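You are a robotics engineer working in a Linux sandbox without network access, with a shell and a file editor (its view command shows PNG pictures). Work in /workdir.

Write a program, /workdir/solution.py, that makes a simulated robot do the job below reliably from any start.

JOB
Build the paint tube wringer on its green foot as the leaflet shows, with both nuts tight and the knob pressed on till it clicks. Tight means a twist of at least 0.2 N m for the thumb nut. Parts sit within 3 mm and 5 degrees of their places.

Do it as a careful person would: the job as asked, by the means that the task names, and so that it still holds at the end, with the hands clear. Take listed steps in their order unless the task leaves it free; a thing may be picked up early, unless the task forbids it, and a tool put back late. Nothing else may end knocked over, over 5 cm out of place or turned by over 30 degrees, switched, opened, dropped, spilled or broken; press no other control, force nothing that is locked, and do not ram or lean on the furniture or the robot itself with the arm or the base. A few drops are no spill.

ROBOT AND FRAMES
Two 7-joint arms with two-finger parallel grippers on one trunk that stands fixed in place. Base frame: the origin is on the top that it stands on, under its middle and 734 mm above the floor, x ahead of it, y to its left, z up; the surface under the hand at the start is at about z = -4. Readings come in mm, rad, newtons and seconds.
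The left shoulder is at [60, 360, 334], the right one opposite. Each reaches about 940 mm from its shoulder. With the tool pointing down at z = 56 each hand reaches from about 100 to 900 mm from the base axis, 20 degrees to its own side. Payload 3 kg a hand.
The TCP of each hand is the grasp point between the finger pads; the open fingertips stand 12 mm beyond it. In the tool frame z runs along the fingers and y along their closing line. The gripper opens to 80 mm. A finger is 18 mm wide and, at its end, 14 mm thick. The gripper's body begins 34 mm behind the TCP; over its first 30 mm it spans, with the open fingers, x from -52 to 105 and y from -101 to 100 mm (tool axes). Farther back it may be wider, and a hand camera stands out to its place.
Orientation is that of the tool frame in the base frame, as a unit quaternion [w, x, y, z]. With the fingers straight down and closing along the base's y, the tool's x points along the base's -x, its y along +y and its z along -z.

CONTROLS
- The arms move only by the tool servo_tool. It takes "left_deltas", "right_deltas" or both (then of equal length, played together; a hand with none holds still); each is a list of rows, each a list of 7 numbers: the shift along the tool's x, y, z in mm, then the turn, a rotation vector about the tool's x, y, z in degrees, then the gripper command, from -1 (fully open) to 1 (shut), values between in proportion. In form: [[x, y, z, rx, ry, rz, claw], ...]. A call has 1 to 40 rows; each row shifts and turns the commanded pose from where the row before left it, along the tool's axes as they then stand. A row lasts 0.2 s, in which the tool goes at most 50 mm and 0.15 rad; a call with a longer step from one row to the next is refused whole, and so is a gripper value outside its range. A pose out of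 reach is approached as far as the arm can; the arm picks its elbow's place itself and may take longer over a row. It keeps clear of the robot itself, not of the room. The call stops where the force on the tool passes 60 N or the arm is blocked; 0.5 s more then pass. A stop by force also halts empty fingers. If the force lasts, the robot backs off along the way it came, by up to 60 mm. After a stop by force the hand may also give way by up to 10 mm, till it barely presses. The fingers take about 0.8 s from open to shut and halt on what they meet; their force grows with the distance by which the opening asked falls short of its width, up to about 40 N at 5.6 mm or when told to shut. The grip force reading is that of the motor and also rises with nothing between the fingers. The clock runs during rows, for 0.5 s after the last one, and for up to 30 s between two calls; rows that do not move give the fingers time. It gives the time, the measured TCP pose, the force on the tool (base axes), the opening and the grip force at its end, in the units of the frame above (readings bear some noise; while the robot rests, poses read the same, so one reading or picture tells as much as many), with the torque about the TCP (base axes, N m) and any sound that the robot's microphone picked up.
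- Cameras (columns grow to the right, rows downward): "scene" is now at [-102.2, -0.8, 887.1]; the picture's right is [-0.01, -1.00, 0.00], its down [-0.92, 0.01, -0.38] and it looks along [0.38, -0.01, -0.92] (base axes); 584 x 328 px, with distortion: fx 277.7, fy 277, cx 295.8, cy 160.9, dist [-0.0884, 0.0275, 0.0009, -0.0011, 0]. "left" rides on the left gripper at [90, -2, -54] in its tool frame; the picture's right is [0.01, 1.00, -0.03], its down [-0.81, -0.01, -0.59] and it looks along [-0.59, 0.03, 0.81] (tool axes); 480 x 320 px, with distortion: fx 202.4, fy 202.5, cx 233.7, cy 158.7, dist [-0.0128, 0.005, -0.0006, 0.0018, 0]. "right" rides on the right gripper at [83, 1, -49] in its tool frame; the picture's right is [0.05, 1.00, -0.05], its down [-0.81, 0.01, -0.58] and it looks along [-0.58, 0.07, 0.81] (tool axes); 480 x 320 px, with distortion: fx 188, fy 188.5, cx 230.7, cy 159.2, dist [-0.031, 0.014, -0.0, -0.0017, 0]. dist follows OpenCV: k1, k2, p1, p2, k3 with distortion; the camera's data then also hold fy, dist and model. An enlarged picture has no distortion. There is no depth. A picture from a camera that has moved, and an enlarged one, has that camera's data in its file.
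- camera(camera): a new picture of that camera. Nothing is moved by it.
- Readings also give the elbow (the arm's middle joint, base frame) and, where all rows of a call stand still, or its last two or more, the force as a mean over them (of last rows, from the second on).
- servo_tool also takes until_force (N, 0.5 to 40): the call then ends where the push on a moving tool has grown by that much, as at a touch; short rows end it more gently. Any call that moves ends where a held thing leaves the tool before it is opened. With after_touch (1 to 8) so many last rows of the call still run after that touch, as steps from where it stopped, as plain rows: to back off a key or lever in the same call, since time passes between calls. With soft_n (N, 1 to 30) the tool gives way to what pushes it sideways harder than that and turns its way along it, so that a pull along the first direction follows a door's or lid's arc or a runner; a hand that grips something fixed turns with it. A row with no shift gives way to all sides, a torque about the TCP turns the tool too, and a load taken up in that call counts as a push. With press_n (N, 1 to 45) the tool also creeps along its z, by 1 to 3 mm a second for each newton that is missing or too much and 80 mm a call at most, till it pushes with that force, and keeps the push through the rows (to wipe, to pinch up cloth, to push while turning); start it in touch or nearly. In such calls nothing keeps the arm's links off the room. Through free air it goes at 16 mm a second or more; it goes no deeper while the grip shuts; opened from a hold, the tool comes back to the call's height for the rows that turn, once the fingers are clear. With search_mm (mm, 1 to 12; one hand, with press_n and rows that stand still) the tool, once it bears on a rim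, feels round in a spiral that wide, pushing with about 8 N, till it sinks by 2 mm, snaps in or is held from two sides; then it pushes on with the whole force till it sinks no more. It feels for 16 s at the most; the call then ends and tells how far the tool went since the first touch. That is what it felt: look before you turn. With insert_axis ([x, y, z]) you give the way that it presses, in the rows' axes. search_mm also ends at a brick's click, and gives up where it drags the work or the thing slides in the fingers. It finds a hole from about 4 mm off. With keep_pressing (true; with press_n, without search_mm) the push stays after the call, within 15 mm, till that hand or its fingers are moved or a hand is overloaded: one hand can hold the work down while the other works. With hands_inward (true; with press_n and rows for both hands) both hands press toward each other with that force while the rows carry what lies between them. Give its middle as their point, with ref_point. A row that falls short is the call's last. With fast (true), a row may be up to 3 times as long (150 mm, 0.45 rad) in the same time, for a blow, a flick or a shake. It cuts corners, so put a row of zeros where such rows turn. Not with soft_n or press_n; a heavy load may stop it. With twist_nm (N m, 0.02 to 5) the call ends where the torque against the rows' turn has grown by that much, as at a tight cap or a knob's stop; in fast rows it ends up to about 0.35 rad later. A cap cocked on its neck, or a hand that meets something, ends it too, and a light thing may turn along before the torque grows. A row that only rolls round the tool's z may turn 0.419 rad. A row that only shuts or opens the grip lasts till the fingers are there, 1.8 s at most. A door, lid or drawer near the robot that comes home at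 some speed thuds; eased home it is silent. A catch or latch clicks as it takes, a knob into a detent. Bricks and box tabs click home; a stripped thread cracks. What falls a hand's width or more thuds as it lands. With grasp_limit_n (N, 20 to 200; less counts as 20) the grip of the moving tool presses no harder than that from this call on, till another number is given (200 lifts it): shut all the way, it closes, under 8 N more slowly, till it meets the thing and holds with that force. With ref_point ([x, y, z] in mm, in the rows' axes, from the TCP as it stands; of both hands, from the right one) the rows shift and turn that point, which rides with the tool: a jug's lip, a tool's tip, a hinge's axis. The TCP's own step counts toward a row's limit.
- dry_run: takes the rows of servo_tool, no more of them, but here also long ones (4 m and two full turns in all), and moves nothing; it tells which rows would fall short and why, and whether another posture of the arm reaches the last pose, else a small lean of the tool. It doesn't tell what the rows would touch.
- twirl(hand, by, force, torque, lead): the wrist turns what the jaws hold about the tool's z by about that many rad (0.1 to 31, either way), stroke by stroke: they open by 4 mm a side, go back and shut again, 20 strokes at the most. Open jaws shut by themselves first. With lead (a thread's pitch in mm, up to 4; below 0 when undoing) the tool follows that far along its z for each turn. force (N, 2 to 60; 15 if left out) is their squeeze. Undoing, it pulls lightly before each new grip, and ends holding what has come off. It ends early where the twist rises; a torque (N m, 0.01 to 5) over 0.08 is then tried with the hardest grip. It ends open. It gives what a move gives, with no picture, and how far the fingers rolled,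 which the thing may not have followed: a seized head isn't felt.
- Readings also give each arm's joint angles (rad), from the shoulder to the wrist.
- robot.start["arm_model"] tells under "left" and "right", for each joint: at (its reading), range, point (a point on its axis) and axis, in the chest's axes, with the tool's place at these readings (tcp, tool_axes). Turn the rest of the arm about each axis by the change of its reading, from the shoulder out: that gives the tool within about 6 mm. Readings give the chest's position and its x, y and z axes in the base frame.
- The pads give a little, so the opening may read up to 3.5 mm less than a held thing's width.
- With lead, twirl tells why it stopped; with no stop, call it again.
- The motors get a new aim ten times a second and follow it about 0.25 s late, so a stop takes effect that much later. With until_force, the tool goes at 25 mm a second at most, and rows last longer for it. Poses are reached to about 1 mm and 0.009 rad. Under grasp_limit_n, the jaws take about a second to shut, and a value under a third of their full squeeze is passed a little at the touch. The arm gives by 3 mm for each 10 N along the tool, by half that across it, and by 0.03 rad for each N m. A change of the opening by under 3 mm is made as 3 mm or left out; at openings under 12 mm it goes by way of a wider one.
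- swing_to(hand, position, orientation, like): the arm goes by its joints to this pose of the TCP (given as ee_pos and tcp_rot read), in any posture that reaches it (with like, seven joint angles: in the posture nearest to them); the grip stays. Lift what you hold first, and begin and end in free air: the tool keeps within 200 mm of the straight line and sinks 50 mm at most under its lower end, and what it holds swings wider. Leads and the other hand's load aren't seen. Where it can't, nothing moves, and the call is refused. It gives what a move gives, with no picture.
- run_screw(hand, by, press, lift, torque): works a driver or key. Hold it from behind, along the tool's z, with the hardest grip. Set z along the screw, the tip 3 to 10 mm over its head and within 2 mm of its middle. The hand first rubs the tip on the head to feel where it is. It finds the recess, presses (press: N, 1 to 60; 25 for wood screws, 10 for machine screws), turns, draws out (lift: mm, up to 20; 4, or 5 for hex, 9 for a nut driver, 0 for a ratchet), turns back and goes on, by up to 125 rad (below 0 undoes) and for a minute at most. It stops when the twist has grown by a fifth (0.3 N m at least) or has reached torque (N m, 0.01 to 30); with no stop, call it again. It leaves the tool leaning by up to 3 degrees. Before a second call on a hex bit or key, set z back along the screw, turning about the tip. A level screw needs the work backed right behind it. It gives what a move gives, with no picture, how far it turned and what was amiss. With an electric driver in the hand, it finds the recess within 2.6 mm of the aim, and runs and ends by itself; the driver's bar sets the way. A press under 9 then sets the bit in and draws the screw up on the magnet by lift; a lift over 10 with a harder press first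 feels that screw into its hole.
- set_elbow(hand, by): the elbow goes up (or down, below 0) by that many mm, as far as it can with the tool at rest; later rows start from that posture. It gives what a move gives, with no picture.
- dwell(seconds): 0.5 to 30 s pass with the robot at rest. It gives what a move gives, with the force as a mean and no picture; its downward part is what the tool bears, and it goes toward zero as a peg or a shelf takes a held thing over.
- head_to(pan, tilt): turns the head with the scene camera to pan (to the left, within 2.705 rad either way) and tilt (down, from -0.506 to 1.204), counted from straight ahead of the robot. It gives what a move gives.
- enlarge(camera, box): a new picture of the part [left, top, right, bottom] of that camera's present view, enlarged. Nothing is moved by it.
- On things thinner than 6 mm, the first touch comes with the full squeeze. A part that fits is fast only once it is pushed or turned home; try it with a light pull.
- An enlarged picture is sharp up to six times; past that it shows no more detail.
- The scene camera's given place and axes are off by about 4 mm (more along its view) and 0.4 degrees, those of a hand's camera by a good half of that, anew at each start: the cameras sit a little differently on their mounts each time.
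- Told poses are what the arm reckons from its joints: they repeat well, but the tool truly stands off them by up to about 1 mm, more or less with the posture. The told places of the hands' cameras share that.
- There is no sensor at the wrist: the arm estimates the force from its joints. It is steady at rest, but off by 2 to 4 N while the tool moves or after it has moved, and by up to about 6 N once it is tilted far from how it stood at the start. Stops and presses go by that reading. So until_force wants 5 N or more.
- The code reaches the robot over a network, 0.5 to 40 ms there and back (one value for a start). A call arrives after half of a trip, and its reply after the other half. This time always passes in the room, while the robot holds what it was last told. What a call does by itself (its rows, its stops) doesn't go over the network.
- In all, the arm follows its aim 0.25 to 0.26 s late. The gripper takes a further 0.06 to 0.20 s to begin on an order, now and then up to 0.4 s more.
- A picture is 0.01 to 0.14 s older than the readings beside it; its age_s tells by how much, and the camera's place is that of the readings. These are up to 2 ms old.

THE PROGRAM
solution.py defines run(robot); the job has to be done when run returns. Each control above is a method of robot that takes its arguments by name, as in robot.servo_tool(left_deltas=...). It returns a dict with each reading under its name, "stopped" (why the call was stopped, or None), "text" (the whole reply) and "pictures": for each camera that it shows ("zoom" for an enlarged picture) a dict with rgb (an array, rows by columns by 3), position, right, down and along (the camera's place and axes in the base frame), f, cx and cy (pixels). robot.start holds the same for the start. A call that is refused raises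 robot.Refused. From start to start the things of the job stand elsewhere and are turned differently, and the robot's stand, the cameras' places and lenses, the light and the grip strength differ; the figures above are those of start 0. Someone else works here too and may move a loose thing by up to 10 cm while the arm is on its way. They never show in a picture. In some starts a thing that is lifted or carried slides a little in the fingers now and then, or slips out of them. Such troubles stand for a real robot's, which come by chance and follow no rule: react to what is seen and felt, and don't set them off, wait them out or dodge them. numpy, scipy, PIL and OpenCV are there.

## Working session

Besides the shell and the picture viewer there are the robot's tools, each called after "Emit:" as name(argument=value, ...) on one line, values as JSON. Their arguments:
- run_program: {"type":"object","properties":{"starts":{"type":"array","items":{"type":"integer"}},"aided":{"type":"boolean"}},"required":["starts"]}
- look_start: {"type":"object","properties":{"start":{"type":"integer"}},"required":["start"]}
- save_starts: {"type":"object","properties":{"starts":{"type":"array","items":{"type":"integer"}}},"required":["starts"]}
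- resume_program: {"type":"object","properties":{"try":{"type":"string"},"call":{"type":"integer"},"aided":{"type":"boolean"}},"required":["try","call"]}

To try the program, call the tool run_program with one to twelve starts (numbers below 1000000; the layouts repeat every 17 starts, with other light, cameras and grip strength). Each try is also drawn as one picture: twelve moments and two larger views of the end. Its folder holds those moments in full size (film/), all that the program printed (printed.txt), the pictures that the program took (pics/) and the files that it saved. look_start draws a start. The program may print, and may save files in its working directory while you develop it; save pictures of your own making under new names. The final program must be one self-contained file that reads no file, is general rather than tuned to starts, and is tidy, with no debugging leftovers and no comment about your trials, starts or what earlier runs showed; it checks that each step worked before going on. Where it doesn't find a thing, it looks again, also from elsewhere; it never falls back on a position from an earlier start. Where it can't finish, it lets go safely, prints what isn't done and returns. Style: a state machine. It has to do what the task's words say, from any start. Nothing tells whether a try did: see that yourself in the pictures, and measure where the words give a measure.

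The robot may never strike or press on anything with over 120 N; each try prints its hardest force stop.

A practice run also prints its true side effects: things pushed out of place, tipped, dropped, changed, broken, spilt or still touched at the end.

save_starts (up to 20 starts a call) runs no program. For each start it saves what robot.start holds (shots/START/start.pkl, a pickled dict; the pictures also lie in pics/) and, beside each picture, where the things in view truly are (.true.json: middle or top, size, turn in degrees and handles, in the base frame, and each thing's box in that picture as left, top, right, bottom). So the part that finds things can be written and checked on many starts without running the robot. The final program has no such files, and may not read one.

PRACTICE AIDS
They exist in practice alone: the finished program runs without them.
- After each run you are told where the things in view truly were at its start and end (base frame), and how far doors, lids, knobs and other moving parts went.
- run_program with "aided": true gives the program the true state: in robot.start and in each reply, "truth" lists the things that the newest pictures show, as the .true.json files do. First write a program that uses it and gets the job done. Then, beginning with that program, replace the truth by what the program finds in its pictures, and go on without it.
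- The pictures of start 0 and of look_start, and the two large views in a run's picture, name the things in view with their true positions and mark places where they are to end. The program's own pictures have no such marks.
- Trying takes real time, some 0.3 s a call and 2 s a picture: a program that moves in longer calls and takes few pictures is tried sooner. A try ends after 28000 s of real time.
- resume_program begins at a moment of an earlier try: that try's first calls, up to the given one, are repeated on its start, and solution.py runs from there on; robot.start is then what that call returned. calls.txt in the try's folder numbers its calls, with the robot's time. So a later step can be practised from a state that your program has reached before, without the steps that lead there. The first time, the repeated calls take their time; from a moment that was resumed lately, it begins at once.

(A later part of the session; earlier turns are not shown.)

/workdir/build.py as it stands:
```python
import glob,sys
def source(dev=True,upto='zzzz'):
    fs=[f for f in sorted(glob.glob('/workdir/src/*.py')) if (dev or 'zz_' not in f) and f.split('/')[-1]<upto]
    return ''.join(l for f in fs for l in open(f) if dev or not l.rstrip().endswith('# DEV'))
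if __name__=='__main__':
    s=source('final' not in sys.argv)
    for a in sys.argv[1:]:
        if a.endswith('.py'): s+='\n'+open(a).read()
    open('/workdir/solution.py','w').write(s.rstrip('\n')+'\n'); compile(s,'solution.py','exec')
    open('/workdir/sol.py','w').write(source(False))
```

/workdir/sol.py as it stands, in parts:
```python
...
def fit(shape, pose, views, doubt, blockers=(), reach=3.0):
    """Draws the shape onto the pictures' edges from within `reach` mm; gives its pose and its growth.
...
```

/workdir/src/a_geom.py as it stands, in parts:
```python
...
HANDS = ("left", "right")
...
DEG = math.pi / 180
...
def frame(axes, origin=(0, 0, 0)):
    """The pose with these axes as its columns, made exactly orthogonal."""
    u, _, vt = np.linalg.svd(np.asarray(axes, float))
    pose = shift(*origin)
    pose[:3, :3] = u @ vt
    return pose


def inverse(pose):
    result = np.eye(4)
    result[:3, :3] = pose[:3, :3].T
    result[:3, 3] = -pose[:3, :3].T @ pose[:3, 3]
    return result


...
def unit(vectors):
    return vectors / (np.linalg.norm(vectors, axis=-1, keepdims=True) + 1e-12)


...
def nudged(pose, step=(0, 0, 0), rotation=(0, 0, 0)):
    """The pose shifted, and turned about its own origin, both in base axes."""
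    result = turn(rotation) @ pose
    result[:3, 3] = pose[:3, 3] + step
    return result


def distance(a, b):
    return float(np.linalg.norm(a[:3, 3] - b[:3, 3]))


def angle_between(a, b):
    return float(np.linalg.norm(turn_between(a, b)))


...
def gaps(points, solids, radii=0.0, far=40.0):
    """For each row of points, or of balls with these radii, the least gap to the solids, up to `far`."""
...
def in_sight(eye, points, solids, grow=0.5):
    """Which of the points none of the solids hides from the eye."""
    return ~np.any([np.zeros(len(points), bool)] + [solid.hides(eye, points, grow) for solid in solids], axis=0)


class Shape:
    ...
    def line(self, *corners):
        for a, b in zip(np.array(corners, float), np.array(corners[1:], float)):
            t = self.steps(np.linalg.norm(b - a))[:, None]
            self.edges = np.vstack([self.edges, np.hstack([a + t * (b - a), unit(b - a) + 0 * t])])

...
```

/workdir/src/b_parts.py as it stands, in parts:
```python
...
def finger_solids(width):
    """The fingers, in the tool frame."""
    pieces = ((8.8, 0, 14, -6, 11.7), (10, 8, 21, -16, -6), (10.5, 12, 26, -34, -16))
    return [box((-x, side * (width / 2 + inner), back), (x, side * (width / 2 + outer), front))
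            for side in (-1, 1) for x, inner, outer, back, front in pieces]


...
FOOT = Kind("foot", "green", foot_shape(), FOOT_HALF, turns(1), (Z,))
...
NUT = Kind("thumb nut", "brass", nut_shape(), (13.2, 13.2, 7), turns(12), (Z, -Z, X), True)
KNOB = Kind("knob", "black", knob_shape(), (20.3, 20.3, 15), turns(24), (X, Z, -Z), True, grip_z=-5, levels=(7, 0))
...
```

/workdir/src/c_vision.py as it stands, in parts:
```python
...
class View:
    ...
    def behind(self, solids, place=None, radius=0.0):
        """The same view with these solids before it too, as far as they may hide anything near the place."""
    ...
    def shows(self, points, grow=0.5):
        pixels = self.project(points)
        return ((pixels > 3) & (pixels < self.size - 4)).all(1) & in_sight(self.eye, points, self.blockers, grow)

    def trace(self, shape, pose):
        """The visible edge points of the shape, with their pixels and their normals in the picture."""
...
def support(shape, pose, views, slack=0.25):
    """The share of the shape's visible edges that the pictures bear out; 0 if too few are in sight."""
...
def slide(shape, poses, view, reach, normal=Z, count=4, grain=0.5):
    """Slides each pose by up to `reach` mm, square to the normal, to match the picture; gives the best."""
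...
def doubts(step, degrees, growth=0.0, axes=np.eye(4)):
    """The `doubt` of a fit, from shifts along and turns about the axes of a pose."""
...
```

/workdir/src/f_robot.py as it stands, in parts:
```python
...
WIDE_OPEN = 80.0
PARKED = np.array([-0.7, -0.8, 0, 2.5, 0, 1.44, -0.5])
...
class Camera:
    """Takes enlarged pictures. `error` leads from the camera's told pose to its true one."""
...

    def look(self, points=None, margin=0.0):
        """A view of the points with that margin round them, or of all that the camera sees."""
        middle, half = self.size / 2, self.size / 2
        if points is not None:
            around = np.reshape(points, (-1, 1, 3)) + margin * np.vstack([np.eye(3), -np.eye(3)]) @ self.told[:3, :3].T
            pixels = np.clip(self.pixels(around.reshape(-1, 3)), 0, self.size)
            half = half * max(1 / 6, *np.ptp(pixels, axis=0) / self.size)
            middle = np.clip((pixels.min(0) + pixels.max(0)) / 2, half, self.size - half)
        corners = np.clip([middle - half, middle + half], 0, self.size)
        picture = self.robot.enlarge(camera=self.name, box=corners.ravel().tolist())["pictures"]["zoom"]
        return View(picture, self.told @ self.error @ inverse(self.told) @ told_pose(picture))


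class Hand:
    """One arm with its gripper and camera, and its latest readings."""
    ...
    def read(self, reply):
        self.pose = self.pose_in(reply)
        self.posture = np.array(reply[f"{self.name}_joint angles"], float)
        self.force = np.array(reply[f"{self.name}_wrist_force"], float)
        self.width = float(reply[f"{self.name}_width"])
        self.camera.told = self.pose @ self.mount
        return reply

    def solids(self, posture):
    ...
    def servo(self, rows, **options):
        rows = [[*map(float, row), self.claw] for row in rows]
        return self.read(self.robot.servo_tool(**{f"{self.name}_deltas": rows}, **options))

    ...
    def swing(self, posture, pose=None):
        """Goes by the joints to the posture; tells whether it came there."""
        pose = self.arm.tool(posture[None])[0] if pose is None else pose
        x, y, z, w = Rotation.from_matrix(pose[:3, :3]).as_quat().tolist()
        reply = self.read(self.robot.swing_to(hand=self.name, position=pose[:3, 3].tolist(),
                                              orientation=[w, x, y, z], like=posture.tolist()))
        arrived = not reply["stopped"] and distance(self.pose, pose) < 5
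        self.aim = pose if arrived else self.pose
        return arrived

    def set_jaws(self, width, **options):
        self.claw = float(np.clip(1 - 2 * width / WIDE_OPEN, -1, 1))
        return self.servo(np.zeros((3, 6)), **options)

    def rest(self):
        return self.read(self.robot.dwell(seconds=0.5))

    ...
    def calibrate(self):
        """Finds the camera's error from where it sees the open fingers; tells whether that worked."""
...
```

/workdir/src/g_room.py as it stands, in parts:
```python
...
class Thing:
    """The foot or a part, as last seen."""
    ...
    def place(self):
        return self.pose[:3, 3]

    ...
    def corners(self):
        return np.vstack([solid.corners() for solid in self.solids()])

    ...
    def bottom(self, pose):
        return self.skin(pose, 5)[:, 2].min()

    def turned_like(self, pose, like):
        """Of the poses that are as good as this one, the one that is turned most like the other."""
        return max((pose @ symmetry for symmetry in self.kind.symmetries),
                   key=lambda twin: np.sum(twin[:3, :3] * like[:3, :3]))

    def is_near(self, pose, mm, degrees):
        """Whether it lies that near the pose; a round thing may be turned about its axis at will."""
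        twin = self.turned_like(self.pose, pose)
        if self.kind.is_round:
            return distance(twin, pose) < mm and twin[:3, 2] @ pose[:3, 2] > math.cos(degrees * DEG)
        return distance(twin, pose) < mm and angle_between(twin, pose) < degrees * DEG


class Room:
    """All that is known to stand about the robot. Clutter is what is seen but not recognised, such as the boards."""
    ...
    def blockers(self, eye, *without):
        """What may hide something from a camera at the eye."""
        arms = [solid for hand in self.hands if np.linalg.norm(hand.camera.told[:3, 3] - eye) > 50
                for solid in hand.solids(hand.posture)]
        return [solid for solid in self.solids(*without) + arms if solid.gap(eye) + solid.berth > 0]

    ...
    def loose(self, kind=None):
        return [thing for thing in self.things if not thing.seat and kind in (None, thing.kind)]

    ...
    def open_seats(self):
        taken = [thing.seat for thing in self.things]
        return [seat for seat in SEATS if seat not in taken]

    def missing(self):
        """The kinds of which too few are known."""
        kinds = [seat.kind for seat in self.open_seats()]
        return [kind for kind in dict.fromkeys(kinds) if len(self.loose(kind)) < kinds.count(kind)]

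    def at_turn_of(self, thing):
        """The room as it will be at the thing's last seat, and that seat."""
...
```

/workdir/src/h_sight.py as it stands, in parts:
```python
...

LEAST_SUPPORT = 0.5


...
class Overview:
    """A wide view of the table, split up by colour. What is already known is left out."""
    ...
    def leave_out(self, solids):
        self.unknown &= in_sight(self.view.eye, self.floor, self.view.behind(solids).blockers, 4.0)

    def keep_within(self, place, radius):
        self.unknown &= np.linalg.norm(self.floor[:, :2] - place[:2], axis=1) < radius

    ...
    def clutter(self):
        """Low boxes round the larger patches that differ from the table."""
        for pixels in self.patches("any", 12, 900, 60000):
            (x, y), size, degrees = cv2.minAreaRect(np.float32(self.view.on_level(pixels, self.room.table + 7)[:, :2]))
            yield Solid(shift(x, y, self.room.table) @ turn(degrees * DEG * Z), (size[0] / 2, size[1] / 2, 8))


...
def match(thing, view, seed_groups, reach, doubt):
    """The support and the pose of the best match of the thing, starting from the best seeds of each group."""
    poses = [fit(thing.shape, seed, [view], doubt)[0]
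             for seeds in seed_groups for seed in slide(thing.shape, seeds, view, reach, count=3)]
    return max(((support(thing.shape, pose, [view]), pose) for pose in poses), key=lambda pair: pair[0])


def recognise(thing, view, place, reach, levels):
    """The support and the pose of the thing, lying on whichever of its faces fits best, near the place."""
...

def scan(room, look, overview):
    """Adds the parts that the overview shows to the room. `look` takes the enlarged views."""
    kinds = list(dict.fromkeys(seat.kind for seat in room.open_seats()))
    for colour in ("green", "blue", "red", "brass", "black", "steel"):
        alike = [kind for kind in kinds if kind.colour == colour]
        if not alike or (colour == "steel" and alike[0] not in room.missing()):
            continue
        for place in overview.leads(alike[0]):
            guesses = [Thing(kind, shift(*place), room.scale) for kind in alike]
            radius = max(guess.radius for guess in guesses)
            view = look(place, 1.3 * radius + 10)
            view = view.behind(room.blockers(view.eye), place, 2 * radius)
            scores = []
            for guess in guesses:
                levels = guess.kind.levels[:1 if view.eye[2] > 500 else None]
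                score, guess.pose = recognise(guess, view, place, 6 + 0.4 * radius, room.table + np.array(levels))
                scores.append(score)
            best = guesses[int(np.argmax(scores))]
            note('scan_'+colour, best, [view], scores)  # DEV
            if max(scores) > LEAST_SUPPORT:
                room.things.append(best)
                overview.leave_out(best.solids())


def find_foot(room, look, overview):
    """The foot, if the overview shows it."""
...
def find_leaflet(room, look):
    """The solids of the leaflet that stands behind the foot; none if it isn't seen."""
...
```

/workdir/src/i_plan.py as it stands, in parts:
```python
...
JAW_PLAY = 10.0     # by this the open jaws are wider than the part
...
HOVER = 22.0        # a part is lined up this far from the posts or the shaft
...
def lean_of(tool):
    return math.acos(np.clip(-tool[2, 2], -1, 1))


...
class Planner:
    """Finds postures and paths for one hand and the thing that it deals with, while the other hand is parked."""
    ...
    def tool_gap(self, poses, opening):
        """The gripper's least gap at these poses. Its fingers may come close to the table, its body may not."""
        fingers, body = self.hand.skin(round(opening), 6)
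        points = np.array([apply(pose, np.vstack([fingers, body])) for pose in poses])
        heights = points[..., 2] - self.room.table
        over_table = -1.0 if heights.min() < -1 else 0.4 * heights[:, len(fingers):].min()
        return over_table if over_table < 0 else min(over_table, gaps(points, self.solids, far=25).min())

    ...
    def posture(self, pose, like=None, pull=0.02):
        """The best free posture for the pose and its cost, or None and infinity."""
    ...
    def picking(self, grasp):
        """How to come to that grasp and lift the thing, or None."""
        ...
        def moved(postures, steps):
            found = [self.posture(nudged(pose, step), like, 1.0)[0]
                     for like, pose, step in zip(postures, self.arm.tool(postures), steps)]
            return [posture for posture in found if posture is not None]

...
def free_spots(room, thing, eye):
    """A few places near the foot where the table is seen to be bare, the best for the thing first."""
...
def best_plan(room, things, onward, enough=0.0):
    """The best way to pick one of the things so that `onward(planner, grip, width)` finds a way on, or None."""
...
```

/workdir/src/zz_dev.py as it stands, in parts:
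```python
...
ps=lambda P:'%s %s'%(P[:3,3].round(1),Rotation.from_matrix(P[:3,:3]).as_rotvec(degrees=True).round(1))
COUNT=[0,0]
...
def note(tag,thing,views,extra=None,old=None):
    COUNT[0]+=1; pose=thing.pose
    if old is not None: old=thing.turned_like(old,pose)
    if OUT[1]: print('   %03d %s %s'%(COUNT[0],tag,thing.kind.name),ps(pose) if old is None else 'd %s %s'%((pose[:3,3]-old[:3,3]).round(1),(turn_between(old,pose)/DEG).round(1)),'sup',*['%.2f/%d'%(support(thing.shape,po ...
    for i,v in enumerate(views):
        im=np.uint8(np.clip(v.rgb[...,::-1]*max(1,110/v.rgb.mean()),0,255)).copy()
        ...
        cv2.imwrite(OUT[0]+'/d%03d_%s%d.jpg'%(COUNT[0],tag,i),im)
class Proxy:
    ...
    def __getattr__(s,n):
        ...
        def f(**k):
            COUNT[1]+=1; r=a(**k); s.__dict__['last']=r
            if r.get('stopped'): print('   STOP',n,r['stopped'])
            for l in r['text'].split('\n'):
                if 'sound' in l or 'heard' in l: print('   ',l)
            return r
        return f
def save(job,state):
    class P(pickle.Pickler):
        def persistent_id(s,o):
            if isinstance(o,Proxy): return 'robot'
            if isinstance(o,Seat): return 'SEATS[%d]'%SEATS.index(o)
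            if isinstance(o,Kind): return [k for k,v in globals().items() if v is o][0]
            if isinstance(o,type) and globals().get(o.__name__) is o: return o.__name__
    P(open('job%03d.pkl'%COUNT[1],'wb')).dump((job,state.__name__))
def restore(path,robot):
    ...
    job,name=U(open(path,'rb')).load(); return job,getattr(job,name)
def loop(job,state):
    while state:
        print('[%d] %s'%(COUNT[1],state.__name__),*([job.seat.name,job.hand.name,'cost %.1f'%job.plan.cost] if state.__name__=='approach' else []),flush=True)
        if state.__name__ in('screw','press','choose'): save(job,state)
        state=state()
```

```bash
cd /workdir; python3 - <<'EOF'
p='/workdir/src/h_sight.py'; s=open(p).read()
a=s.index("def scan(room")
s=s[:a]+'''def relocate(room, thing, look):
    """Measures a loose thing near where it was seen; gives the view, or None if it isn't there."""
    view = look(thing.corners(), 16)
    view = view.behind(room.blockers(view.eye, thing))
    seeds = [nudged(thing.pose, rotation=angle * DEG * Z) for angle in range(-12, 13, 4)]
    score, pose = match(thing, view, [seeds], 14, doubts(5, (2, 2, 4)))
    if score < GOOD_SUPPORT:
        levels = room.table + np.array(thing.kind.levels)
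        score, pose = max((score, pose), recognise(thing, view, thing.place, 20, levels), key=lambda pair: pair[0])
    note('part', Thing(thing.kind, pose, thing.scale), [view], old=thing.pose)  # DEV
    if score < LEAST_SUPPORT:
        return None
    thing.pose = thing.turned_like(pose, thing.pose)
    return view


'''+s[a:]
s=s.replace("LEAST_SUPPORT = 0.5\n","LEAST_SUPPORT, GOOD_SUPPORT = 0.45, 0.65\n")
open(p,'w').write(s)
EOF
cat > src/k_job.py <<'EOF'


# ---------------------------------------------------------------------------------------- the job

PARTS_WITHIN = 570.0    # of the foot
NUT_TORQUE = 0.35       # N m
MOST_HITCHES = 10       # for one part
DITHER = (0.0, 0.0, 1.3, -1.3, 2.5, -2.5)


class Hitch(Exception):
    """A step did not work out."""


class Job:
    """The state machine. Each state is a method that returns the next one; a hitch leads to `recover`."""

    def __init__(self, robot):
        self.robot = robot
        self.room = Room([Hand(robot, name) for name in HANDS])
        self.head = None
        self.hand = self.room.hands[0]
        self.plan = self.thing = None
        self.seat = None            # where the thing is to go; None while it is only being put aside
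        self.onward = None          # plans the way there
        self.reach = None           # the straight approach at hand
        self.target = None          # the thing's pose at the end of it
        self.grip = None            # the thing's pose in the tool frame, while it is held
        self.way_back = None        # where the tool is in the open again, while it is close to things
        self.last_seen = None       # where a missing thing was
        self.hitches = self.misses = self.shifts = 0

    def run(self, state):
        while state:
            trace(self, state)  # DEV
            try:
                state = state()
            except (Hitch, self.robot.Refused) as hitch:
                print(f"Hitch: {hitch}.")
                self.hitches += 1
                state = self.recover if self.hitches <= MOST_HITCHES else self.give_up

    # ---- states that find the kit

    def prepare(self):
        self.robot.head_to(pan=0.0, tilt=1.0)
        self.head = Camera(self.robot, "scene", self.robot.camera(camera="scene")["pictures"]["scene"])
        for hand in self.room.hands:
            hand.move(nudged(hand.aim, max(400 - hand.pose[2, 3], 0) * Z), 200)
            self.park(hand)
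            hand.rest()
            hand.handicap = 0.0 if hand.calibrate() else 6.0
            print('   handicap', hand.handicap, ps(hand.camera.error))  # DEV
        return self.seek_foot

    def seek_foot(self):
        room = self.room
        for swivel in (PARKED[0], -1.6):
            for hand in room.hands:
                hand.parked = np.array([swivel, *PARKED[1:]])
                self.park(hand)
            room.foot = find_foot(room, self.head.look, Overview(room, self.head.look()))
            if room.foot:
                break
        else:
            raise Hitch("the green foot is not to be seen")
        for hand in room.hands:
            in_the_way = hand.side * room.foot.place[1] > 190
            hand.parked = np.array([-1.6, *PARKED[1:]]) if in_the_way else PARKED
            self.park(hand)
        room.leaflet = find_leaflet(room, self.head.look)
        return self.measure_foot

    def measure_foot(self):
        """Measures the foot from several sides, and by it the kit's scale, the table and the head camera's error."""
        room, foot = self.room, self.room.foot
        views = []
        for hand, reach in self.lookouts(foot.place + 40 * Z, 250):
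            sight = (reach.pose @ hand.mount)[:3, 2]
            if len(views) < 4 and (not views or hand is self.hand) and all(
                    unit(sight[:2]) @ unit(foot.place[:2] - view.eye[:2]) < 0.6 for view in views):
                if self.visit(hand, reach):
                    views.append(hand.look(foot.corners(), 12))
        if not views:
            raise Hitch("no hand gets a look at the foot")
        seeds = [foot.pose, *slide(foot.shape, [nudged(foot.pose, rotation=a * DEG * Z) for a in range(-3, 4)],
                                   views[0], 20, count=2, grain=1.0)]
        fits = [fit(foot.shape, seed, views, doubts(8, (0, 0, 2), 0.03), 8.0) for seed in seeds]
        seen = max((Thing(FOOT, pose, foot.scale * growth) for pose, growth in fits),
                   key=lambda guess: support(guess.shape, guess.pose, views))
        note('foot', seen, views, seen.scale, foot.pose)  # DEV
        if support(seen.shape, seen.pose, views, 0.6) < LEAST_SUPPORT:
            raise Hitch("the foot could not be measured")
        room.foot, room.scale, room.table = seen, seen.scale, seen.bottom(seen.pose)
        view = self.head.look(seen.corners(), 25)
        view = view.behind(room.blockers(view.eye, seen))
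        score, pose = match(seen, view, [[seen.pose]], 20, doubts((5, 5, 0), 0))
        note('head', Thing(FOOT, pose, seen.scale), [view], room.table, seen.pose)  # DEV
        if score > LEAST_SUPPORT:
            told = self.head.told
            self.head.error = inverse(told) @ seen.pose @ inverse(pose) @ told @ self.head.error
        return self.survey

    def survey(self):
        """Looks for the parts from the head."""
        room = self.room
        self.park_both()
        room.clutter = []
        for ahead, left in itertools.product((130, -130), (260, -260)):
            middle = room.foot.place + (ahead, left, 0)
            overview = Overview(room, self.head.look([middle - (150, 340, 0), middle + (150, 340, 0)]))
            overview.keep_within(room.foot.place, PARTS_WITHIN)
            scan(room, self.head.look, overview)
            room.clutter += overview.clutter()
        return self.search if room.missing() else self.choose

    def search(self):
        """Looks for the missing parts with the hands, first where the head can't see."""
        room, eye = self.room, self.head.told[:3, 3]
        grid = room.grid(PARTS_WITHIN, 40)
        grid = grid[gaps(grid[:, None] + 15 * Z, room.stand + room.leaflet) > -10]
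        odds = np.where(in_sight(eye, grid, room.blockers(eye), 15), 0.1, 1.0)
        odds /= 1 + (np.linalg.norm(grid - room.foot.place, axis=1) / 450) ** 8
        if self.last_seen is not None:
            odds += 9 * (np.linalg.norm(grid[:, :2] - self.last_seen[:2], axis=1) < 150)
        while room.missing() and odds.any():
            near = np.linalg.norm(grid[:, None] - grid, axis=2) < 150
            best = np.argmax(near @ odds * (odds > 0))
            if any(self.visit(hand, reach) for hand, reach in self.lookouts(grid[best], 300, (20, 36))[:3]):
                view = self.scan_around(grid[best], 280)
                odds[view.behind(room.blockers(view.eye)).shows(grid, 20) & near[best]] = 0
            odds[np.linalg.norm(grid - grid[best], axis=1) < 60] = 0
        if room.open_seats()[0].kind in room.missing() and not room.loose(room.open_seats()[0].kind):
            self.hitches += 3
            raise Hitch(f"no {room.open_seats()[0].kind.name} is to be found")
        return self.choose

    # ---- states that fetch a part

    def choose(self):
        """Plans the next part's way to its seat, or else by way of a free spot on the table."""
        room = self.room
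        if not room.open_seats():
            return self.finish
        seat = room.open_seats()[0]
        things = room.loose(seat.kind)
        if not things:
            return self.survey
        for thing in room.loose():
            if not thing.may_wait and distance(thing.pose, room.foot.pose) < 200:
                thing.may_wait = True
                later, its_seat = room.at_turn_of(thing)
                if self.plan_aside([thing], best_plan(later, [thing], self.mounting(its_seat), enough=8)):
                    return self.approach
        plan = best_plan(room, things, self.mounting(seat))
        neighbours = [other for other in room.loose() if other not in things
                      and any(distance(other.pose, thing.pose) < 110 for thing in things)]
        if self.plan_aside(things, plan) or (not plan and self.plan_aside(neighbours, None)):
            return self.approach
        if not plan:
            raise Hitch(f"no hand can get at the {seat.kind.name}")
        self.adopt(plan, seat, self.mounting(seat))
        return self.approach

    def approach(self):
        hand, plan = self.hand, self.plan
        self.thing.failed_grasps.append((hand, plan.reach.pose))
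        self.park(self.room.other(hand))
        self.go_to(plan.reach)
        hand.set_jaws(plan.grasp.opening)
        return self.inspect

    def inspect(self):
        """Measures the thing and its neighbours from close by, as any of them may have been moved."""
        room, hand, thing = self.room, self.hand, self.thing
        self.views = []
        for other in room.loose():
            if other is thing or distance(other.pose, thing.pose) < 110 + other.radius and self.sees(other):
                view = relocate(room, other, hand.look)
                if not view:
                    self.lose(other)
                elif other is thing:
                    self.views.append(view)
        self.scan_around(thing.place, 170)
        if thing not in room.things:
            raise Hitch(f"the {thing.kind.name} is not where it was")
        reach = Planner(room, hand, thing).picking(self.plan.grasp)
        if not reach or distance(reach.start, hand.pose) > 40 or angle_between(reach.start, hand.pose) > 20 * DEG:
            thing.failed_grasps.pop()
            raise Hitch(f"the {thing.kind.name} needs another grasp")
        self.reach, self.way_back = reach, hand.aim
        return self.grasp

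    def grasp(self):
        room, hand, thing, grasp = self.room, self.hand, self.thing, self.plan.grasp
        self.move(nudged(self.reach.pose, 24 * unit(self.reach.way_out)), 70)
        view = hand.look(thing.corners(), 6)
        self.views.append(view.behind(room.blockers(view.eye, thing)))
        old = thing.pose  # DEV
        thing.pose, _ = fit(thing.shape, thing.pose, self.views, doubts(3, (1, 1, 3)))
        note('near', thing, self.views[-1:], old=old)  # DEV
        if support(thing.shape, thing.pose, self.views[-1:], 0.5) < 0.3:
            raise Hitch(f"the {thing.kind.name} has moved")
        self.move(thing.pose @ inverse(grasp.before), 25, until_force=10)
        hand.set_jaws(0)
        if not self.jaws_hold():
            hand.set_jaws(grasp.opening)
            raise Hitch(f"the jaws missed the {thing.kind.name}")
        self.grip = inverse(hand.pose) @ hand.aim @ grasp.after
        self.way_back = nudged(hand.aim, self.reach.way_out)
        self.move(nudged(hand.aim, 5 * Z), 25)
        self.back_out()
        return self.carry

    def carry(self):
        self.measure_grip()
        self.reach = self.onward(Planner(self.room, self.hand, self.thing), self.grip, self.plan.grasp.width)
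        if not self.reach:
            self.seat, self.onward = None, self.setting_down(self.thing)
            raise Hitch(f"the {self.thing.kind.name} sits badly in the fingers")
        self.target = self.reach.pose @ self.grip
        self.go_to(self.reach)
        return self.align if self.seat else self.set_down

    def set_down(self):
        hand, thing = self.hand, self.thing
        self.measure_grip()
        self.way_back = hand.aim
        height = thing.bottom(thing.pose) - self.room.table
        self.move(nudged(hand.aim, (18 - height) * Z), 70)
        hand.move(nudged(hand.aim, -18.5 * Z), 15, until_force=6)
        self.release()
        self.back_out()
        self.shifts += 1
        thing.failed_grasps = []
        if not relocate(self.room, thing, hand.look):
            self.lose(thing)
        return self.choose

    # ---- states that fit a part

    def align(self):
        """Lines the thing up with its seat, both seen by the same camera from the same place."""
        room, hand, foot, seat = self.room, self.hand, self.room.foot, self.seat
        hand.rest()
        self.measure_grip()
        views = [hand.look(foot.corners(), 5),
                 hand.look(room.goal(seat)[:3, 3] + np.outer((0, seat.travel), room.way(seat)), 35)]
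        views = [view.behind(room.blockers(view.eye, foot)) for view in views]
        seen, _ = fit(foot.shape, foot.pose, views, doubts(0.7, 0.1), 2.0)
        note('foot', Thing(FOOT, seen, foot.scale), views, old=foot.pose)  # DEV
        self.target = self.thing.turned_like(seen @ inverse(foot.pose) @ self.target, self.thing.pose)
        end = self.target @ inverse(self.grip)
        if Planner(room, hand, self.thing).tool_gap([end], hand.width) < -0.5:
            raise Hitch(f"the {self.thing.kind.name} has slid in the fingers")
        self.way_back = nudged(end, self.reach.way_out)
        self.move(nudged(end, self.reach.way_out - (HOVER - 5) * room.way(seat)), 40)
        return {NUT: self.start_nut, KNOB: self.press_knob}.get(seat.kind, self.lower)

    def lower(self):
        self.hand.move(nudged(self.target @ inverse(self.grip), -0.7 * Z), 15, until_force=12)
        self.measure_grip()
        print('   lowered', ps(inverse(self.target) @ self.thing.pose), self.hand.force)  # DEV
        if not self.thing.is_near(self.target, 3.5, 6):
            self.misses += 1
            raise Hitch(f"the {self.seat.name} caught on its way down")
        self.release()
        self.back_out()
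        return self.check

    def start_nut(self):
        """Drops the nut over its stud as far as the thread."""
        hand = self.hand
        hand.move(nudged(self.target @ inverse(self.grip), 2 * Z), 8, until_force=6)
        print('   touch', self.short_of_target(), hand.force)  # DEV
        if self.short_of_target() > 8:
            hand.feel_in(-Z, 5)
            print('   felt', self.short_of_target(), hand.force)  # DEV
        self.measure_grip()
        if self.short_of_target() > 8:
            self.misses += 1
            raise Hitch(f"the {self.seat.name} did not go over its stud")
        self.release()
        self.back_out()
        self.thing.seat = self.seat
        return self.tighten

    def tighten(self):
        room, hand, nut = self.room, self.hand, self.thing
        planner = Planner(room, hand, nut)
        upright = frame(np.transpose([np.cross(hand.pose[:3, 1], -Z), hand.pose[:3, 1], -Z]),
                        (*self.target[:2, 3], max(nut.place[2], self.target[2, 3]) + 8))
        poses = (nudged(upright, rotation=angle * DEG * Z) for angle in (0, 45, -45, 90, -90, 135, -135, 180))
        reach = next(filter(None, (planner.reach(pose, Z, 35, hand.width) for pose in poses)), None)
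        if not reach:
            raise Hitch(f"the hand can't stand upright over the {self.seat.name}")
        self.go_to(reach)
        self.way_back = reach.start
        self.move(reach.pose, 25, until_force=10)
        for _ in range(4):
            reply = hand.read(self.robot.twirl(hand=hand.name, by=31, lead=1.0, force=15, torque=NUT_TORQUE))
            print('   twirl', hand.pose[:3, 3] - self.target[:3, 3], [l for l in reply['text'].split('\n') if 'roll' in l])  # DEV
            hand.aim, self.way_back = hand.pose, nudged(hand.pose, 45 * Z)
            if reply["stopped"]:
                break
        self.back_out()
        return self.check

    def press_knob(self):
        hand, way = self.hand, self.room.way(self.seat)
        hand.move(nudged(self.target @ inverse(self.grip), 8 * way), 8, until_force=8)
        print('   touch', self.short_of_target(), hand.force)  # DEV
        for force in (10, 25, 44):
            hand.feel_in(-way, force)
            print('   felt', self.short_of_target(), hand.force, hand.heard)  # DEV
            if hand.heard and self.short_of_target() < 4:
                break
        else:
            self.misses += 1
            raise Hitch("the knob did not click home")
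        self.release()
        self.way_back = nudged(hand.aim, self.reach.way_out)
        self.back_out()
        return self.check

    def check(self):
        """Sees that the thing sits in its place."""
        room, thing = self.room, self.thing
        goal, way = room.goal(self.seat), room.way(self.seat)
        thing.pose = goal
        view = self.hand.look(thing.corners(), 20)
        view = view.behind(room.blockers(view.eye, thing))
        thing.pose, _ = fit(thing.shape, goal, [view], doubts((1, 1, 3), 1))
        note('check', thing, [view], old=goal)  # DEV
        thing.pose, thing.seat = goal, self.seat
        self.hitches = self.misses = self.shifts = 0
        self.hand.barred = []
        return self.choose

    # ---- states that end the job or deal with a hitch

    def recover(self):
        hand = self.hand
        if self.room.foot is None or not self.room.things and not self.plan:
            return self.prepare
        if self.way_back is not None:
            self.back_out()
        hand.rest()
        if self.grip is None:
            return self.choose
        if self.jaws_hold():
            return self.carry
        self.grip = None
        self.lose(self.thing)
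        return self.survey

    def finish(self):
        self.park_both()
        print("The wringer is built.")

    def give_up(self):
        print("Not done:", ", ".join(seat.name for seat in self.room.open_seats()))

    # ---- planning steps

    def mounting(self, seat):
        return functools.partial(Planner.mounting, seat=seat)

    def setting_down(self, thing):
        return functools.partial(Planner.setting_down, spots=free_spots(self.room, thing, self.head.told[:3, 3]))

    def plan_aside(self, things, direct):
        """Adopts a plan to put one of the things on a free spot, if that is clearly easier than the direct plan."""
        if direct and direct.cost < 8 or self.shifts >= 6:
            return False
        for thing in things:
            onward = self.setting_down(thing)
            plan = best_plan(self.room, [thing], onward)
            if plan and (not direct or plan.cost + 6 < direct.cost):
                self.adopt(plan, None, onward)
                return True
        return False

    def adopt(self, plan, seat, onward):
        self.plan, self.hand, self.thing, self.seat, self.onward = plan, plan.hand, plan.thing, seat, onward

    def lookouts(self, *where):
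        found = [(hand, reach) for hand in self.room.hands for reach in Planner(self.room, hand).lookouts(*where)]
        return sorted(found, key=lambda pair: pair[0].handicap + pair[1].cost)

    # ---- seeing steps

    def sees(self, thing):
        camera = self.hand.camera
        eye = camera.told[:3, 3]
        return all(map(camera.covers, thing.corners())) and in_sight(
            eye, thing.corners(), self.room.blockers(eye, thing) + self.hand.in_view()).mean() > 0.7

    def scan_around(self, place, radius):
        overview = Overview(self.room, self.hand.look())
        overview.leave_out(self.hand.in_view())
        overview.keep_within(place, radius)
        scan(self.room, self.hand.look, overview)
        return overview.view

    def lose(self, thing):
        self.room.things.remove(thing)
        self.last_seen = thing.place

    def jaws_hold(self):
        return -3.5 < self.hand.width - self.plan.grasp.width < 2.5

    def measure_grip(self):
        """Sees how the thing sits in the fingers."""
        hand, thing = self.hand, self.thing
        thing.pose = hand.pose @ self.grip
        if not self.jaws_hold():
            raise Hitch(f"the {thing.kind.name} slipped out of the fingers")
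        view = hand.look(thing.corners(), 8)
        view = view.behind(self.room.blockers(view.eye, thing))
        doubt = doubts((1.5, 0.5, 1.5), (1, 4, 1), axes=hand.pose)
        poses = [fit(thing.shape, thing.pose, [view], doubt)[0]]
        old = thing.pose  # DEV
        thing.pose = max(poses, key=lambda pose: support(thing.shape, pose, [view]))
        note('held', thing, [view], hand.width - self.plan.grasp.width, old)  # DEV
        self.grip = inverse(hand.pose) @ thing.pose

    def short_of_target(self):
        return ((self.hand.pose @ self.grip)[:3, 3] - self.target[:3, 3]) @ self.room.way(self.seat)

    # ---- moving steps

    def move(self, pose, speed, **options):
        if not self.hand.move(pose, speed, **options):
            raise Hitch("the hand was stopped on its way")

    def release(self):
        self.thing.pose, self.grip = self.hand.pose @ self.grip, None
        self.hand.set_jaws(self.plan.grasp.width + JAW_PLAY)

    def back_out(self):
        pose, self.way_back = self.way_back, None
        self.move(pose, 70)

    def go_to(self, reach):
        hand = self.hand
        if distance(hand.pose, reach.start) < 15 and angle_between(hand.pose, reach.start) < 10 * DEG:
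            self.move(reach.start, 70)
        else:
            self.travel(hand, reach.posture, reach.start)

    def visit(self, hand, reach):
        """Takes the empty hand to a lookout; tells whether it came there."""
        self.park(self.room.other(hand))
        self.hand = hand
        try:
            self.go_to(reach)
        except Hitch:
            return False
        hand.set_jaws(WIDE_OPEN)
        return True

    def park(self, hand):
        if np.abs(hand.posture - hand.parked).max() > 0.2:
            self.travel(hand, hand.parked)

    def park_both(self):
        self.park(self.hand)
        self.park(self.room.other(self.hand))

    def travel(self, hand, posture, pose=None):
        grip = self.grip if hand is self.hand else None
        route = Planner(self.room, hand, None if grip is None else self.thing).route(posture, grip)
        if route is None:
            hand.barred += [] if pose is None else [posture]
            raise Hitch("there is no free way for the arm")
        for stop in route:
            if not hand.swing(stop, pose if stop is route[-1] else None):
                hand.barred += [] if pose is None and stop is route[-1] else [stop]
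                raise Hitch("the arm did not go the planned way")
            if grip is not None:
                self.thing.pose = hand.pose @ grip
                if not self.jaws_hold():
                    raise Hitch(f"the {self.thing.kind.name} slipped out of the fingers")


def run(robot):
    job = Job(robot)
    job.run(job.prepare)
EOF
python3 - <<'EOF'
p='/workdir/src/f_robot.py'; s=open(p).read()
s=s.replace('''        reply = self.read(self.robot.swing_to(hand=self.name, position=pose[:3, 3].tolist(),
                                              orientation=[w, x, y, z], like=posture.tolist()))
''','''        try:
            reply = self.read(self.robot.swing_to(hand=self.name, position=pose[:3, 3].tolist(),
                                                  orientation=[w, x, y, z], like=posture.tolist()))
        except self.robot.Refused:
            return False
''')
s=s.replace('''    def look(self, points=None, margin=0.0):
        fingers = [solid.moved(self.pose) for solid in finger_solids(self.width) + self.body[:1]]
        return self.camera.look(points, margin).behind(fingers)
''','''    def in_view(self):
        """The parts of the gripper that stand before its camera."""
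        return [solid.moved(self.pose) for solid in finger_solids(self.width) + self.body[:1]]

    def look(self, points=None, margin=0.0):
        return self.camera.look(points, margin).behind(self.in_view())
''')
s=s.replace('''    def set_jaws(''','''    def feel_in(self, direction, force):
        """Feels for the hole with what the hand holds, and pushes that on with that force."""
        self.servo(np.zeros((2, 6)), press_n=force, search_mm=3, insert_axis=(direction @ self.pose[:3, :3]).tolist())
        self.aim = self.pose

    def set_jaws(''')
s=s.replace('''        self.camera.told = self.pose @ self.mount
        return reply''','''        self.camera.told = self.pose @ self.mount
        self.heard = [line for line in reply.get("text", "").splitlines() if line.startswith("heard")]
        return reply''')
open(p,'w').write(s)
p='/workdir/src/zz_dev.py'; s=open(p).read()
s=s[:s.index("def loop(")]+'''def trace(job,state):
    n=state.__name__
    print('[%d %.0fs] %s'%(COUNT[1],time.time()-T0,n),*([job.seat.name if job.seat else 'ASIDE '+job.thing.kind.name,job.thing.place.round(),job.hand.name,'cost %.1f lean %.0f'%(job.plan.cost,lean_of(job.plan.reach.pose)/DEG)] if n=='approach' else []),flush=True)
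    if n in('choose','align','tighten','survey','recover'):
        v=job.__dict__.get('views'); job.views=[]; save(job,state); job.views=v
T0=time.time()
def run(robot):
    rb=Proxy(robot)
    if 'RESUME' in globals():
        job,state=restore(RESUME,rb); COUNT[1]=int(RESUME[-8:-4])
    else: job=Job(rb); state=job.prepare
    try: job.run(state)
    except Exception:
        import traceback; traceback.print_exc(file=sys.stdout); LOG.append('CRASH '+traceback.format_exc()[-500:])
    open('log.txt','w').write(''.join(BUF)); _print('%.0fs %d calls;'%(time.time()-T0,COUNT[1]),' | '.join(LOG)[-900:])
import builtins,io
_print=builtins.print; BUF=[]; LOG=[]
def print(*a,**k):
    if __name__=='devsol': return _print(*a,**k)
    f=io.StringIO(); _print(*a,file=f); t=f.getvalue(); BUF.append(t); open('log.txt','a').write(t)
    if t.startswith(('Hitch','Not done','The wr')) or 'ASIDE' in t: LOG.append('[%d] '%COUNT[1]+t.strip().replace('Hitch: ',''))
'''
s=s.replace("job%03d.pkl","job%04d.pkl").replace("            COUNT[1]+=1; r=a(**k); s.__dict__['last']=r\n","""            COUNT[1]+=1
            try: r=a(**k)
            except s.r.Refused as e: print('   REFUSED',n,e); raise
            s.__dict__['last']=r
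""").replace("            if isinstance(o,type) and","            if getattr(o,'__qualname__','').startswith('Planner.'): return o.__qualname__\n            if isinstance(o,type) and")
open(p,'w').write(s)
EOF
python3 build.py
```

```text
(no output)
```

Emit:
run_program(starts=[0,1], aided=true)

```text
start 0: the program ran to its end; ended at 213 s after 158 calls; force stops 0; side effects: none; picture: runs/028_start0/film.png
truly, at the start (base frame, mm): brass saddle middle [399.0, -136.0, 11.0], turned -42.0 degrees; brass saddle middle [80.0, 152.0, 11.0], turned 47.0 degrees; spacer block middle [303.0, 283.0, 11.0], turned 25.0 degrees; spacer block middle [251.0, -183.0, 11.0], turned -107.0 degrees; top block middle [287.0, 101.0, 6.0], turned 166.0 degrees; top block middle [422.0, -2.0, 6.0], turned 58.0 degrees; drive roller middle [386.0, 268.0, 17.0], turned 153.0 degrees; top roller middle [449.0, 251.0, 17.0], turned -27.0 degrees; bridge plate middle [432.0, -255.0, 18.0], turned -89.0 degrees; thumb nut middle [127.0, -212.0, 3.0], turned -162.0 degrees; thumb nut middle [270.0, -281.0, 3.0], turned -48.0 degrees; winding knob middle [401.0, -366.0, 24.0], turned 29.0 degrees; leaflet middle [616.0, 30.0, 129.0], turned -91.0 degrees; roller board middle [419.0, 266.0, 2.0], turned -117.0 degrees; bridge board middle [402.0, -292.0, 5.0], turned -89.0 degrees
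truly, at the end (base frame, mm): spacer block middle [255.0, 194.0, 11.0], turned 45.0 degrees; spacer block middle [251.0, -183.0, 11.0], turned -107.0 degrees; drive roller middle [387.0, 268.0, 17.0], turned 153.0 degrees; top roller middle [161.0, 131.0, 9.0], turned 89.0 degrees; bridge plate middle [432.0, -255.0, 18.0], turned -89.0 degrees; thumb nut middle [127.0, -212.0, 3.0], turned -162.0 degrees; thumb nut middle [270.0, -281.0, 3.0], turned -48.0 degrees; winding knob middle [401.0, -366.0, 24.0], turned 29.0 degrees; roller board middle [419.0, 266.0, 2.0], turned -117.0 degrees; steel cup middle [315.0, 528.0, 11.0], turned -86.0 degrees; steel cup middle [351.0, 643.0, 11.0], turned -60.0 degrees
248s 158 calls; [109] [109 128s] approach ASIDE spacer block [304. 281.  11.] right cost 0.4 lean 0 | [130] [130 158s] approach ASIDE top roller [450. 251.  17.] right cost 1.3 lean 15 | [148] no hand can get at the drive roller. | [149] no hand can get at the drive roller. | [150] no hand can get at the drive roller. | [151] no hand can get at the drive roller. | [152] no hand can get at the drive roller. | [153] no hand can get at the drive roller. | [154] no hand can get at the drive roller. | [155] no hand can get at the drive roller. | [156] no hand can get at the drive roller. | [157] no hand can get at the drive roller. | [158] no hand can get at the drive roller. | [158] Not done: drive roller, right spacer block, left spacer block, top roller, right top block, left top block, bridge plate, right thumb nut, left thumb nut, knob

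start 1: the program ran to its end; ended at 765 s after 415 calls; force stops 0; side effects: none; picture: runs/028_start1/film.png
truly, at the start (base frame, mm): brass saddle middle [236.0, 290.0, 14.0], turned 144.0 degrees; brass saddle middle [405.0, -61.0, 14.0], turned 96.0 degrees; spacer block middle [389.0, 49.0, 14.0], turned 150.0 degrees; spacer block middle [221.0, -177.0, 14.0], turned -134.0 degrees; top block middle [219.0, 72.0, 9.0], turned -74.0 degrees; top block middle [138.0, -149.0, 9.0], turned -63.0 degrees; drive roller middle [360.0, 169.0, 20.0], turned -155.0 degrees; top roller middle [407.0, 205.0, 20.0], turned 25.0 degrees; bridge plate middle [474.0, -306.0, 22.0], turned -137.0 degrees; thumb nut middle [215.0, -293.0, 6.0], turned 154.0 degrees; winding knob middle [428.0, -416.0, 28.0], turned -166.0 degrees; leaflet middle [595.0, -51.0, 125.0], turned -84.0 degrees; bridge board middle [422.0, -352.0, 8.0], turned -85.0 degrees; roller board middle [381.0, 193.0, 3.0], turned -65.0 degrees
truly, at the end (base frame, mm): brass saddle middle [319.0, -135.0, 27.0], turned 96.0 degrees; spacer block middle [318.0, -135.0, 59.0], turned -84.0 degrees; drive roller middle [314.0, -92.0, 43.0], turned -174.0 degrees; bridge plate middle [313.0, -80.0, 100.0], turned 96.0 degrees; thumb nut middle [335.0, -133.0, 112.0], turned 87.0 degrees; thumb nut middle [291.0, -27.0, 112.0], turned 127.0 degrees; winding knob middle [322.0, -165.0, 43.0], turned 6.0 degrees; clamp bar middle [354.0, 673.0, 12.0], turned -53.0 degrees; ledge middle [237.0, 661.0, 14.0], turned -84.0 degrees
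762s 415 calls; [65] the arm did not go the planned way. | [142] the drive roller caught on its way down. | [194] the spacer block is not where it was. | [415] The wringer is built.
```

```bash
cd /workdir; grep -v "scan_" runs/028_start1/log.txt | cut -c1-190 | head -150
```

```text
[0 0s] prepare
   handicap 0.0 [ 1.6 -0.1 -3.9] [ 0.  -0.  -0.2]
   handicap 0.0 [-2.1  0.3 -1.6] [-0.1 -0.2 -0.2]
[13 9s] seek_foot
   001 foot foot [320.6 -82.2   8.5] [0.  0.  5.8] sup 0.70/479 [0.7  1.07]
   leaflet 0.87 [517.3 -63.8  -4.3] [  3.7 -59.9   5.4] [144.63 203.85  29.12]
[16 12s] measure_foot
   002 foot foot d [-7.8  2.4  0.8] [0.  0.  0.2] sup 0.71/504 0.71/502 0.77/489 0.87/508 1.072
   003 head foot d [ 7.3 -2.1 -0. ] [0. 0. 0.] sup 0.33/10 -3.548
[30 23s] survey
[50 39s] search
[62 50s] choose
[62 51s] approach right brass saddle [245. 290.  12.] right cost 4.5 lean 0
   REFUSED swing_to it found no way there; nothing moved
Hitch: the arm did not go the planned way.
[65 54s] recover
[66 55s] choose
[66 56s] approach right brass saddle [413. -63.  12.] left cost 5.0 lean 1
[72 62s] inspect
   020 part brass saddle d [-7.3  1.4  2. ] [-1.2  0.3 -0.1] sup 0.98/167 
[74 63s] grasp
   021 near brass saddle d [0.1 0.3 0.6] [-0.5 -0.1 -0.1] sup 0.87/166 
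[80 70s] carry
   022 held brass saddle d [-0.1 -0.5  0.1] [ 0.8 -0.   0.3] sup 0.88/137 -0.512
[83 74s] align
   023 held brass saddle d [-0.2  0.1 -0.1] [-0.1  0.  -0.4] sup 0.91/137 -0.512
   024 foot foot d [ 0.3 -1.   0.6] [-0.2  0.  -0.1] sup 0.89/289 0.87/224 
[88 78s] lower
   025 held brass saddle d [-0.1  0.1  0. ] [-0.1  0.3  0. ] sup 0.93/98 -0.512
   lowered [-0.1 -0.4 -1.3] [0.1 0.  0. ] [ 0.9 -1.   0.4]
[92 89s] check
   026 check brass saddle d [ 0.9 -1.2  0.9] [-0.5  0.1  0.1] sup 0.97/133 
[93 90s] choose
[93 91s] approach left brass saddle [245. 290.  12.] left cost 5.6 lean 45
[96 93s] inspect
   027 part brass saddle d [-8.3  0.6  1.5] [-0.5 -0.3  0.5] sup 0.86/167 
[100 96s] grasp
   030 near brass saddle d [ 0.1 -0.3  1. ] [-0.8  1.   0.1] sup 0.67/167 
[106 102s] carry
   031 held brass saddle d [ 0.4  0.3 -1.3] [ 0.7  0.  -0.4] sup 0.85/139 -0.512
[109 109s] align
   032 held brass saddle d [ 0.   0.4 -0.7] [-0.4  0.6  0.3] sup 0.80/141 -0.512
   033 foot foot d [0.9 0.2 0.8] [ 0.2 -0.2 -0.1] sup 0.85/378 0.83/149 
[114 112s] lower
   034 held brass saddle d [ 0.3 -0.3  0.6] [ 0.5 -0.1  0.1] sup 0.87/113 -0.512
   lowered [1.  0.8 1.1] [-0.3  0.2  0.4] [ 1.   2.7 -0.7]
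[118 127s] check
   035 check brass saddle d [-0.1  0.8 -0.9] [-0.2 -0.6 -0.6] sup 0.81/100 
[119 127s] choose
[119 128s] approach drive roller [362. 179.  20.] right cost 2.9 lean 0
[125 135s] inspect
   036 part drive roller d [-8.1  2.6 -1. ] [1.3 0.6 0.6] sup 0.64/174 
[127 137s] grasp
   037 near drive roller d [ 0.1 -0.2  0.2] [-0.1 -0.1  0.1] sup 0.69/162 
[133 142s] carry
   038 held drive roller d [0.3 0.2 0.9] [-1.1 -0.5 -0. ] sup 0.73/133 -1.273
[135 144s] align
   039 held drive roller d [0.2 0.2 0.3] [0.1 0.  0.1] sup 0.71/131 -1.273
   040 foot foot d [0.3 0.4 0.8] [-0.   0.1  0.1] sup 0.80/253 0.91/142 
[140 147s] lower
   STOP servo_tool stopped in row 29 (right hand): the force on the tool changed by as much as was asked; the commanded pose now lies on the row's line, as far along as the tool got
   041 held drive roller d [-0.   0.1  0.1] [-0.4 -0.  -0. ] sup 0.70/122 -1.273
   lowered [12.4  0.2  1.1] [-0.2  0.3  0.1] [ 0.4  0.2 -4. ]
Hitch: the drive roller caught on its way down.
[142 154s] recover
[144 156s] carry
   042 held drive roller d [-0.3 -0.3  0.1] [-0.3 -0.   0. ] sup 0.73/134 -1.273
[146 157s] align
   043 held drive roller d [ 0.2  0.3 -0. ] [0.1 0.  0.2] sup 0.70/134 -1.273
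   044 foot foot d [0.5 0.4 0.9] [-0.   0.1  0.1] sup 0.83/250 0.96/141 
[151 160s] lower
   045 held drive roller d [ 0.1 -0.1 -0.7] [ 1.3  0.1 -0.1] sup 0.67/109 -1.273
   lowered [ 0.4 -0.7 -0.1] [-0.1 -1.4  0.3] [-0.8  0.9  1.2]
[155 169s] check
   046 check drive roller d [ 1.2  0.5 -0.3] [1.  0.1 0.2] sup 0.66/152 
[156 169s] choose
[156 169s] approach right spacer block [ 228. -179.   12.] left cost 2.3 lean 0
[162 176s] inspect
   047 part thumb nut d [-7.   0.2  1.3] [ 0.7  0.3 -2.8] sup 0.87/31 
   048 part spacer block d [-6.8  1.   1.8] [-0.   0.3 -0.1] sup 0.92/175 
   049 part top block d [-8.  1.  2.] [-1.1 -0.9  0.7] sup 0.85/156 
[166 177s] grasp
   050 near spacer block d [ 0.1 -0.   0.1] [ 0.   0.1 -0. ] sup 0.92/174 
[172 184s] carry
   051 held spacer block d [0.2 0.4 0.3] [ 0.1  0.2 -0.3] sup 0.80/147 -0.912
[175 187s] align
   052 held spacer block d [-0.  -0.5  0.1] [ 0.9 -0.   0.1] sup 0.83/147 -0.912
   053 foot foot d [ 0.5 -0.6  0.6] [-0.1  0.  -0.1] sup 0.91/249 0.86/166 
[180 191s] lower
   054 held spacer block d [ 0.6  0.  -0.2] [ 0.1 -0.1  0. ] sup 0.90/107 -0.912
   lowered [ 0.2  0.3 -0.1] [ 0.1  0.1 -0.1] [ 0.1 -4.2  3.7]
[184 202s] check
   055 check spacer block d [ 0.2 -1.2  1.1] [-0.9  0.1  0.1] sup 0.84/116 
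[185 202s] choose
[185 202s] approach left spacer block [ 135. -724.   12.] right cost 6.7 lean 0
[190 207s] inspect
   056 part spacer block d [9.2 7.1 1. ] [ 79.5  46.  -37.1] sup 0.24/188 
Hitch: the spacer block is not where it was.
[194 209s] recover
[195 210s] choose
[195 210s] approach left spacer block [397.  47.  11.] left cost 2.6 lean 15
[200 215s] inspect
   059 part spacer block d [-7.6  1.9  2.3] [0.1 0.  0.5] sup 0.87/172 
[202 215s] grasp
   060 near spacer block d [-0.1 -0.1  0.3] [-0.2 -0.2 -0.1] sup 0.90/173 
[208 221s] carry
   061 held spacer block d [ 0.6 -0.2 -0.4] [1. 1. 0.] sup 0.86/144 -0.912
[213 233s] align
   062 held spacer block d [-0.1 -0.1  0.5] [1.1 0.2 0.2] sup 0.90/144 -0.912
   063 foot foot d [ 0.6  1.  -0. ] [ 0.2 -0.2 -0.1] sup 0.92/304 0.86/173 
[218 236s] lower
   064 held spacer block d [0.1 0.1 0.1] [ 0.1 -0.1  0. ] sup 0.93/122 -0.912
   lowered [-0.5  0.6 -0.2] [-0.3  0.   0.1] [-0.7 -0.8  1.2]
[222 245s] check
   065 check spacer block d [0.8 1.2 0.2] [-0.3 -0.2  0.6] sup 0.86/119 
[223 245s] choose
[223 245s] approach top roller [415. 203.  20.] left cost 1.2 lean 0
[225 247s] inspect
   066 part top roller d [-7.9  3.4 -1.3] [0.5 0.2 0.2] sup 0.70/152 
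[227 248s] grasp
   067 near top roller d [ 0.2 -0.5  1.2] [-0.3 -0.1  0. ] sup 0.65/144 
[233 253s] carry
   068 held top roller d [ 0.4 -0.4  0.7] [ 0.   0.  -0.1] sup 0.67/126 -0.873
[235 255s] align
   069 held top roller d [ 0.1 -0.1 -0.1] [-0.2 -0.   0.3] sup 0.65/126 -0.873
   070 foot foot d [0.9 0.5 1.1] [ 0.  -0.2 -0.2] sup 0.75/218 0.86/73 
[240 257s] lower
   071 held top roller d [-0.1  0.3 -0. ] [ 0.5  0.  -0.1] sup 0.64/77 -0.873
   lowered [ 0.5  0.9 -0.1] [-0.2 -0.5 -0.1] [ 1.4 -0.2  1.5]
[244 264s] check
   072 check top roller d [ 0.6 -1.2  2.2] [-0.4 -0.  -0.1] sup 0.63/133 
[245 265s] choose
[245 265s] approach right top block [226.  71.   8.] right cost 1.8 lean 0
[252 272s] inspect
   073 part top block d [-7.3  0.9  0.6] [-0.9 -0.7  0.4] sup 0.94/143 
[254 273s] grasp
   074 near top block d [-0.1  0.5  1. ] [-0.  -0.3  0.2] sup 0.63/144 
[260 279s] carry
   075 held top block d [-0.1 -1.5 -0.6] [1.7 0.7 0. ] sup 0.82/115 -0.912
[263 287s] align
   076 held top block d [-0.2 -0.3  0.2] [1.9 0.4 0.2] sup 0.82/115 -0.912
   077 foot foot d [0.  0.6 0.7] [-0.   0.1  0. ] sup 0.82/306 0.95/246 
[268 291s] lower
   078 held top block d [ 0.1 -0.3  0.3] [-1.5 -0.4 -0.2] sup 0.87/78 -0.912
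   lowered [-0.7  0.1  1. ] [ 1.3  0.2 -0.1] [ 0.6 -2.5  1.7]
[272 299s] check
   079 check top block d [0.9 0.9 0.9] [-0.9  0.3 -0.1] sup 0.89/110 
[273 299s] choose
[273 299s] approach left top block [ 136. -150.    9.] left cost 1.5 lean 1
[280 306s] inspect
```

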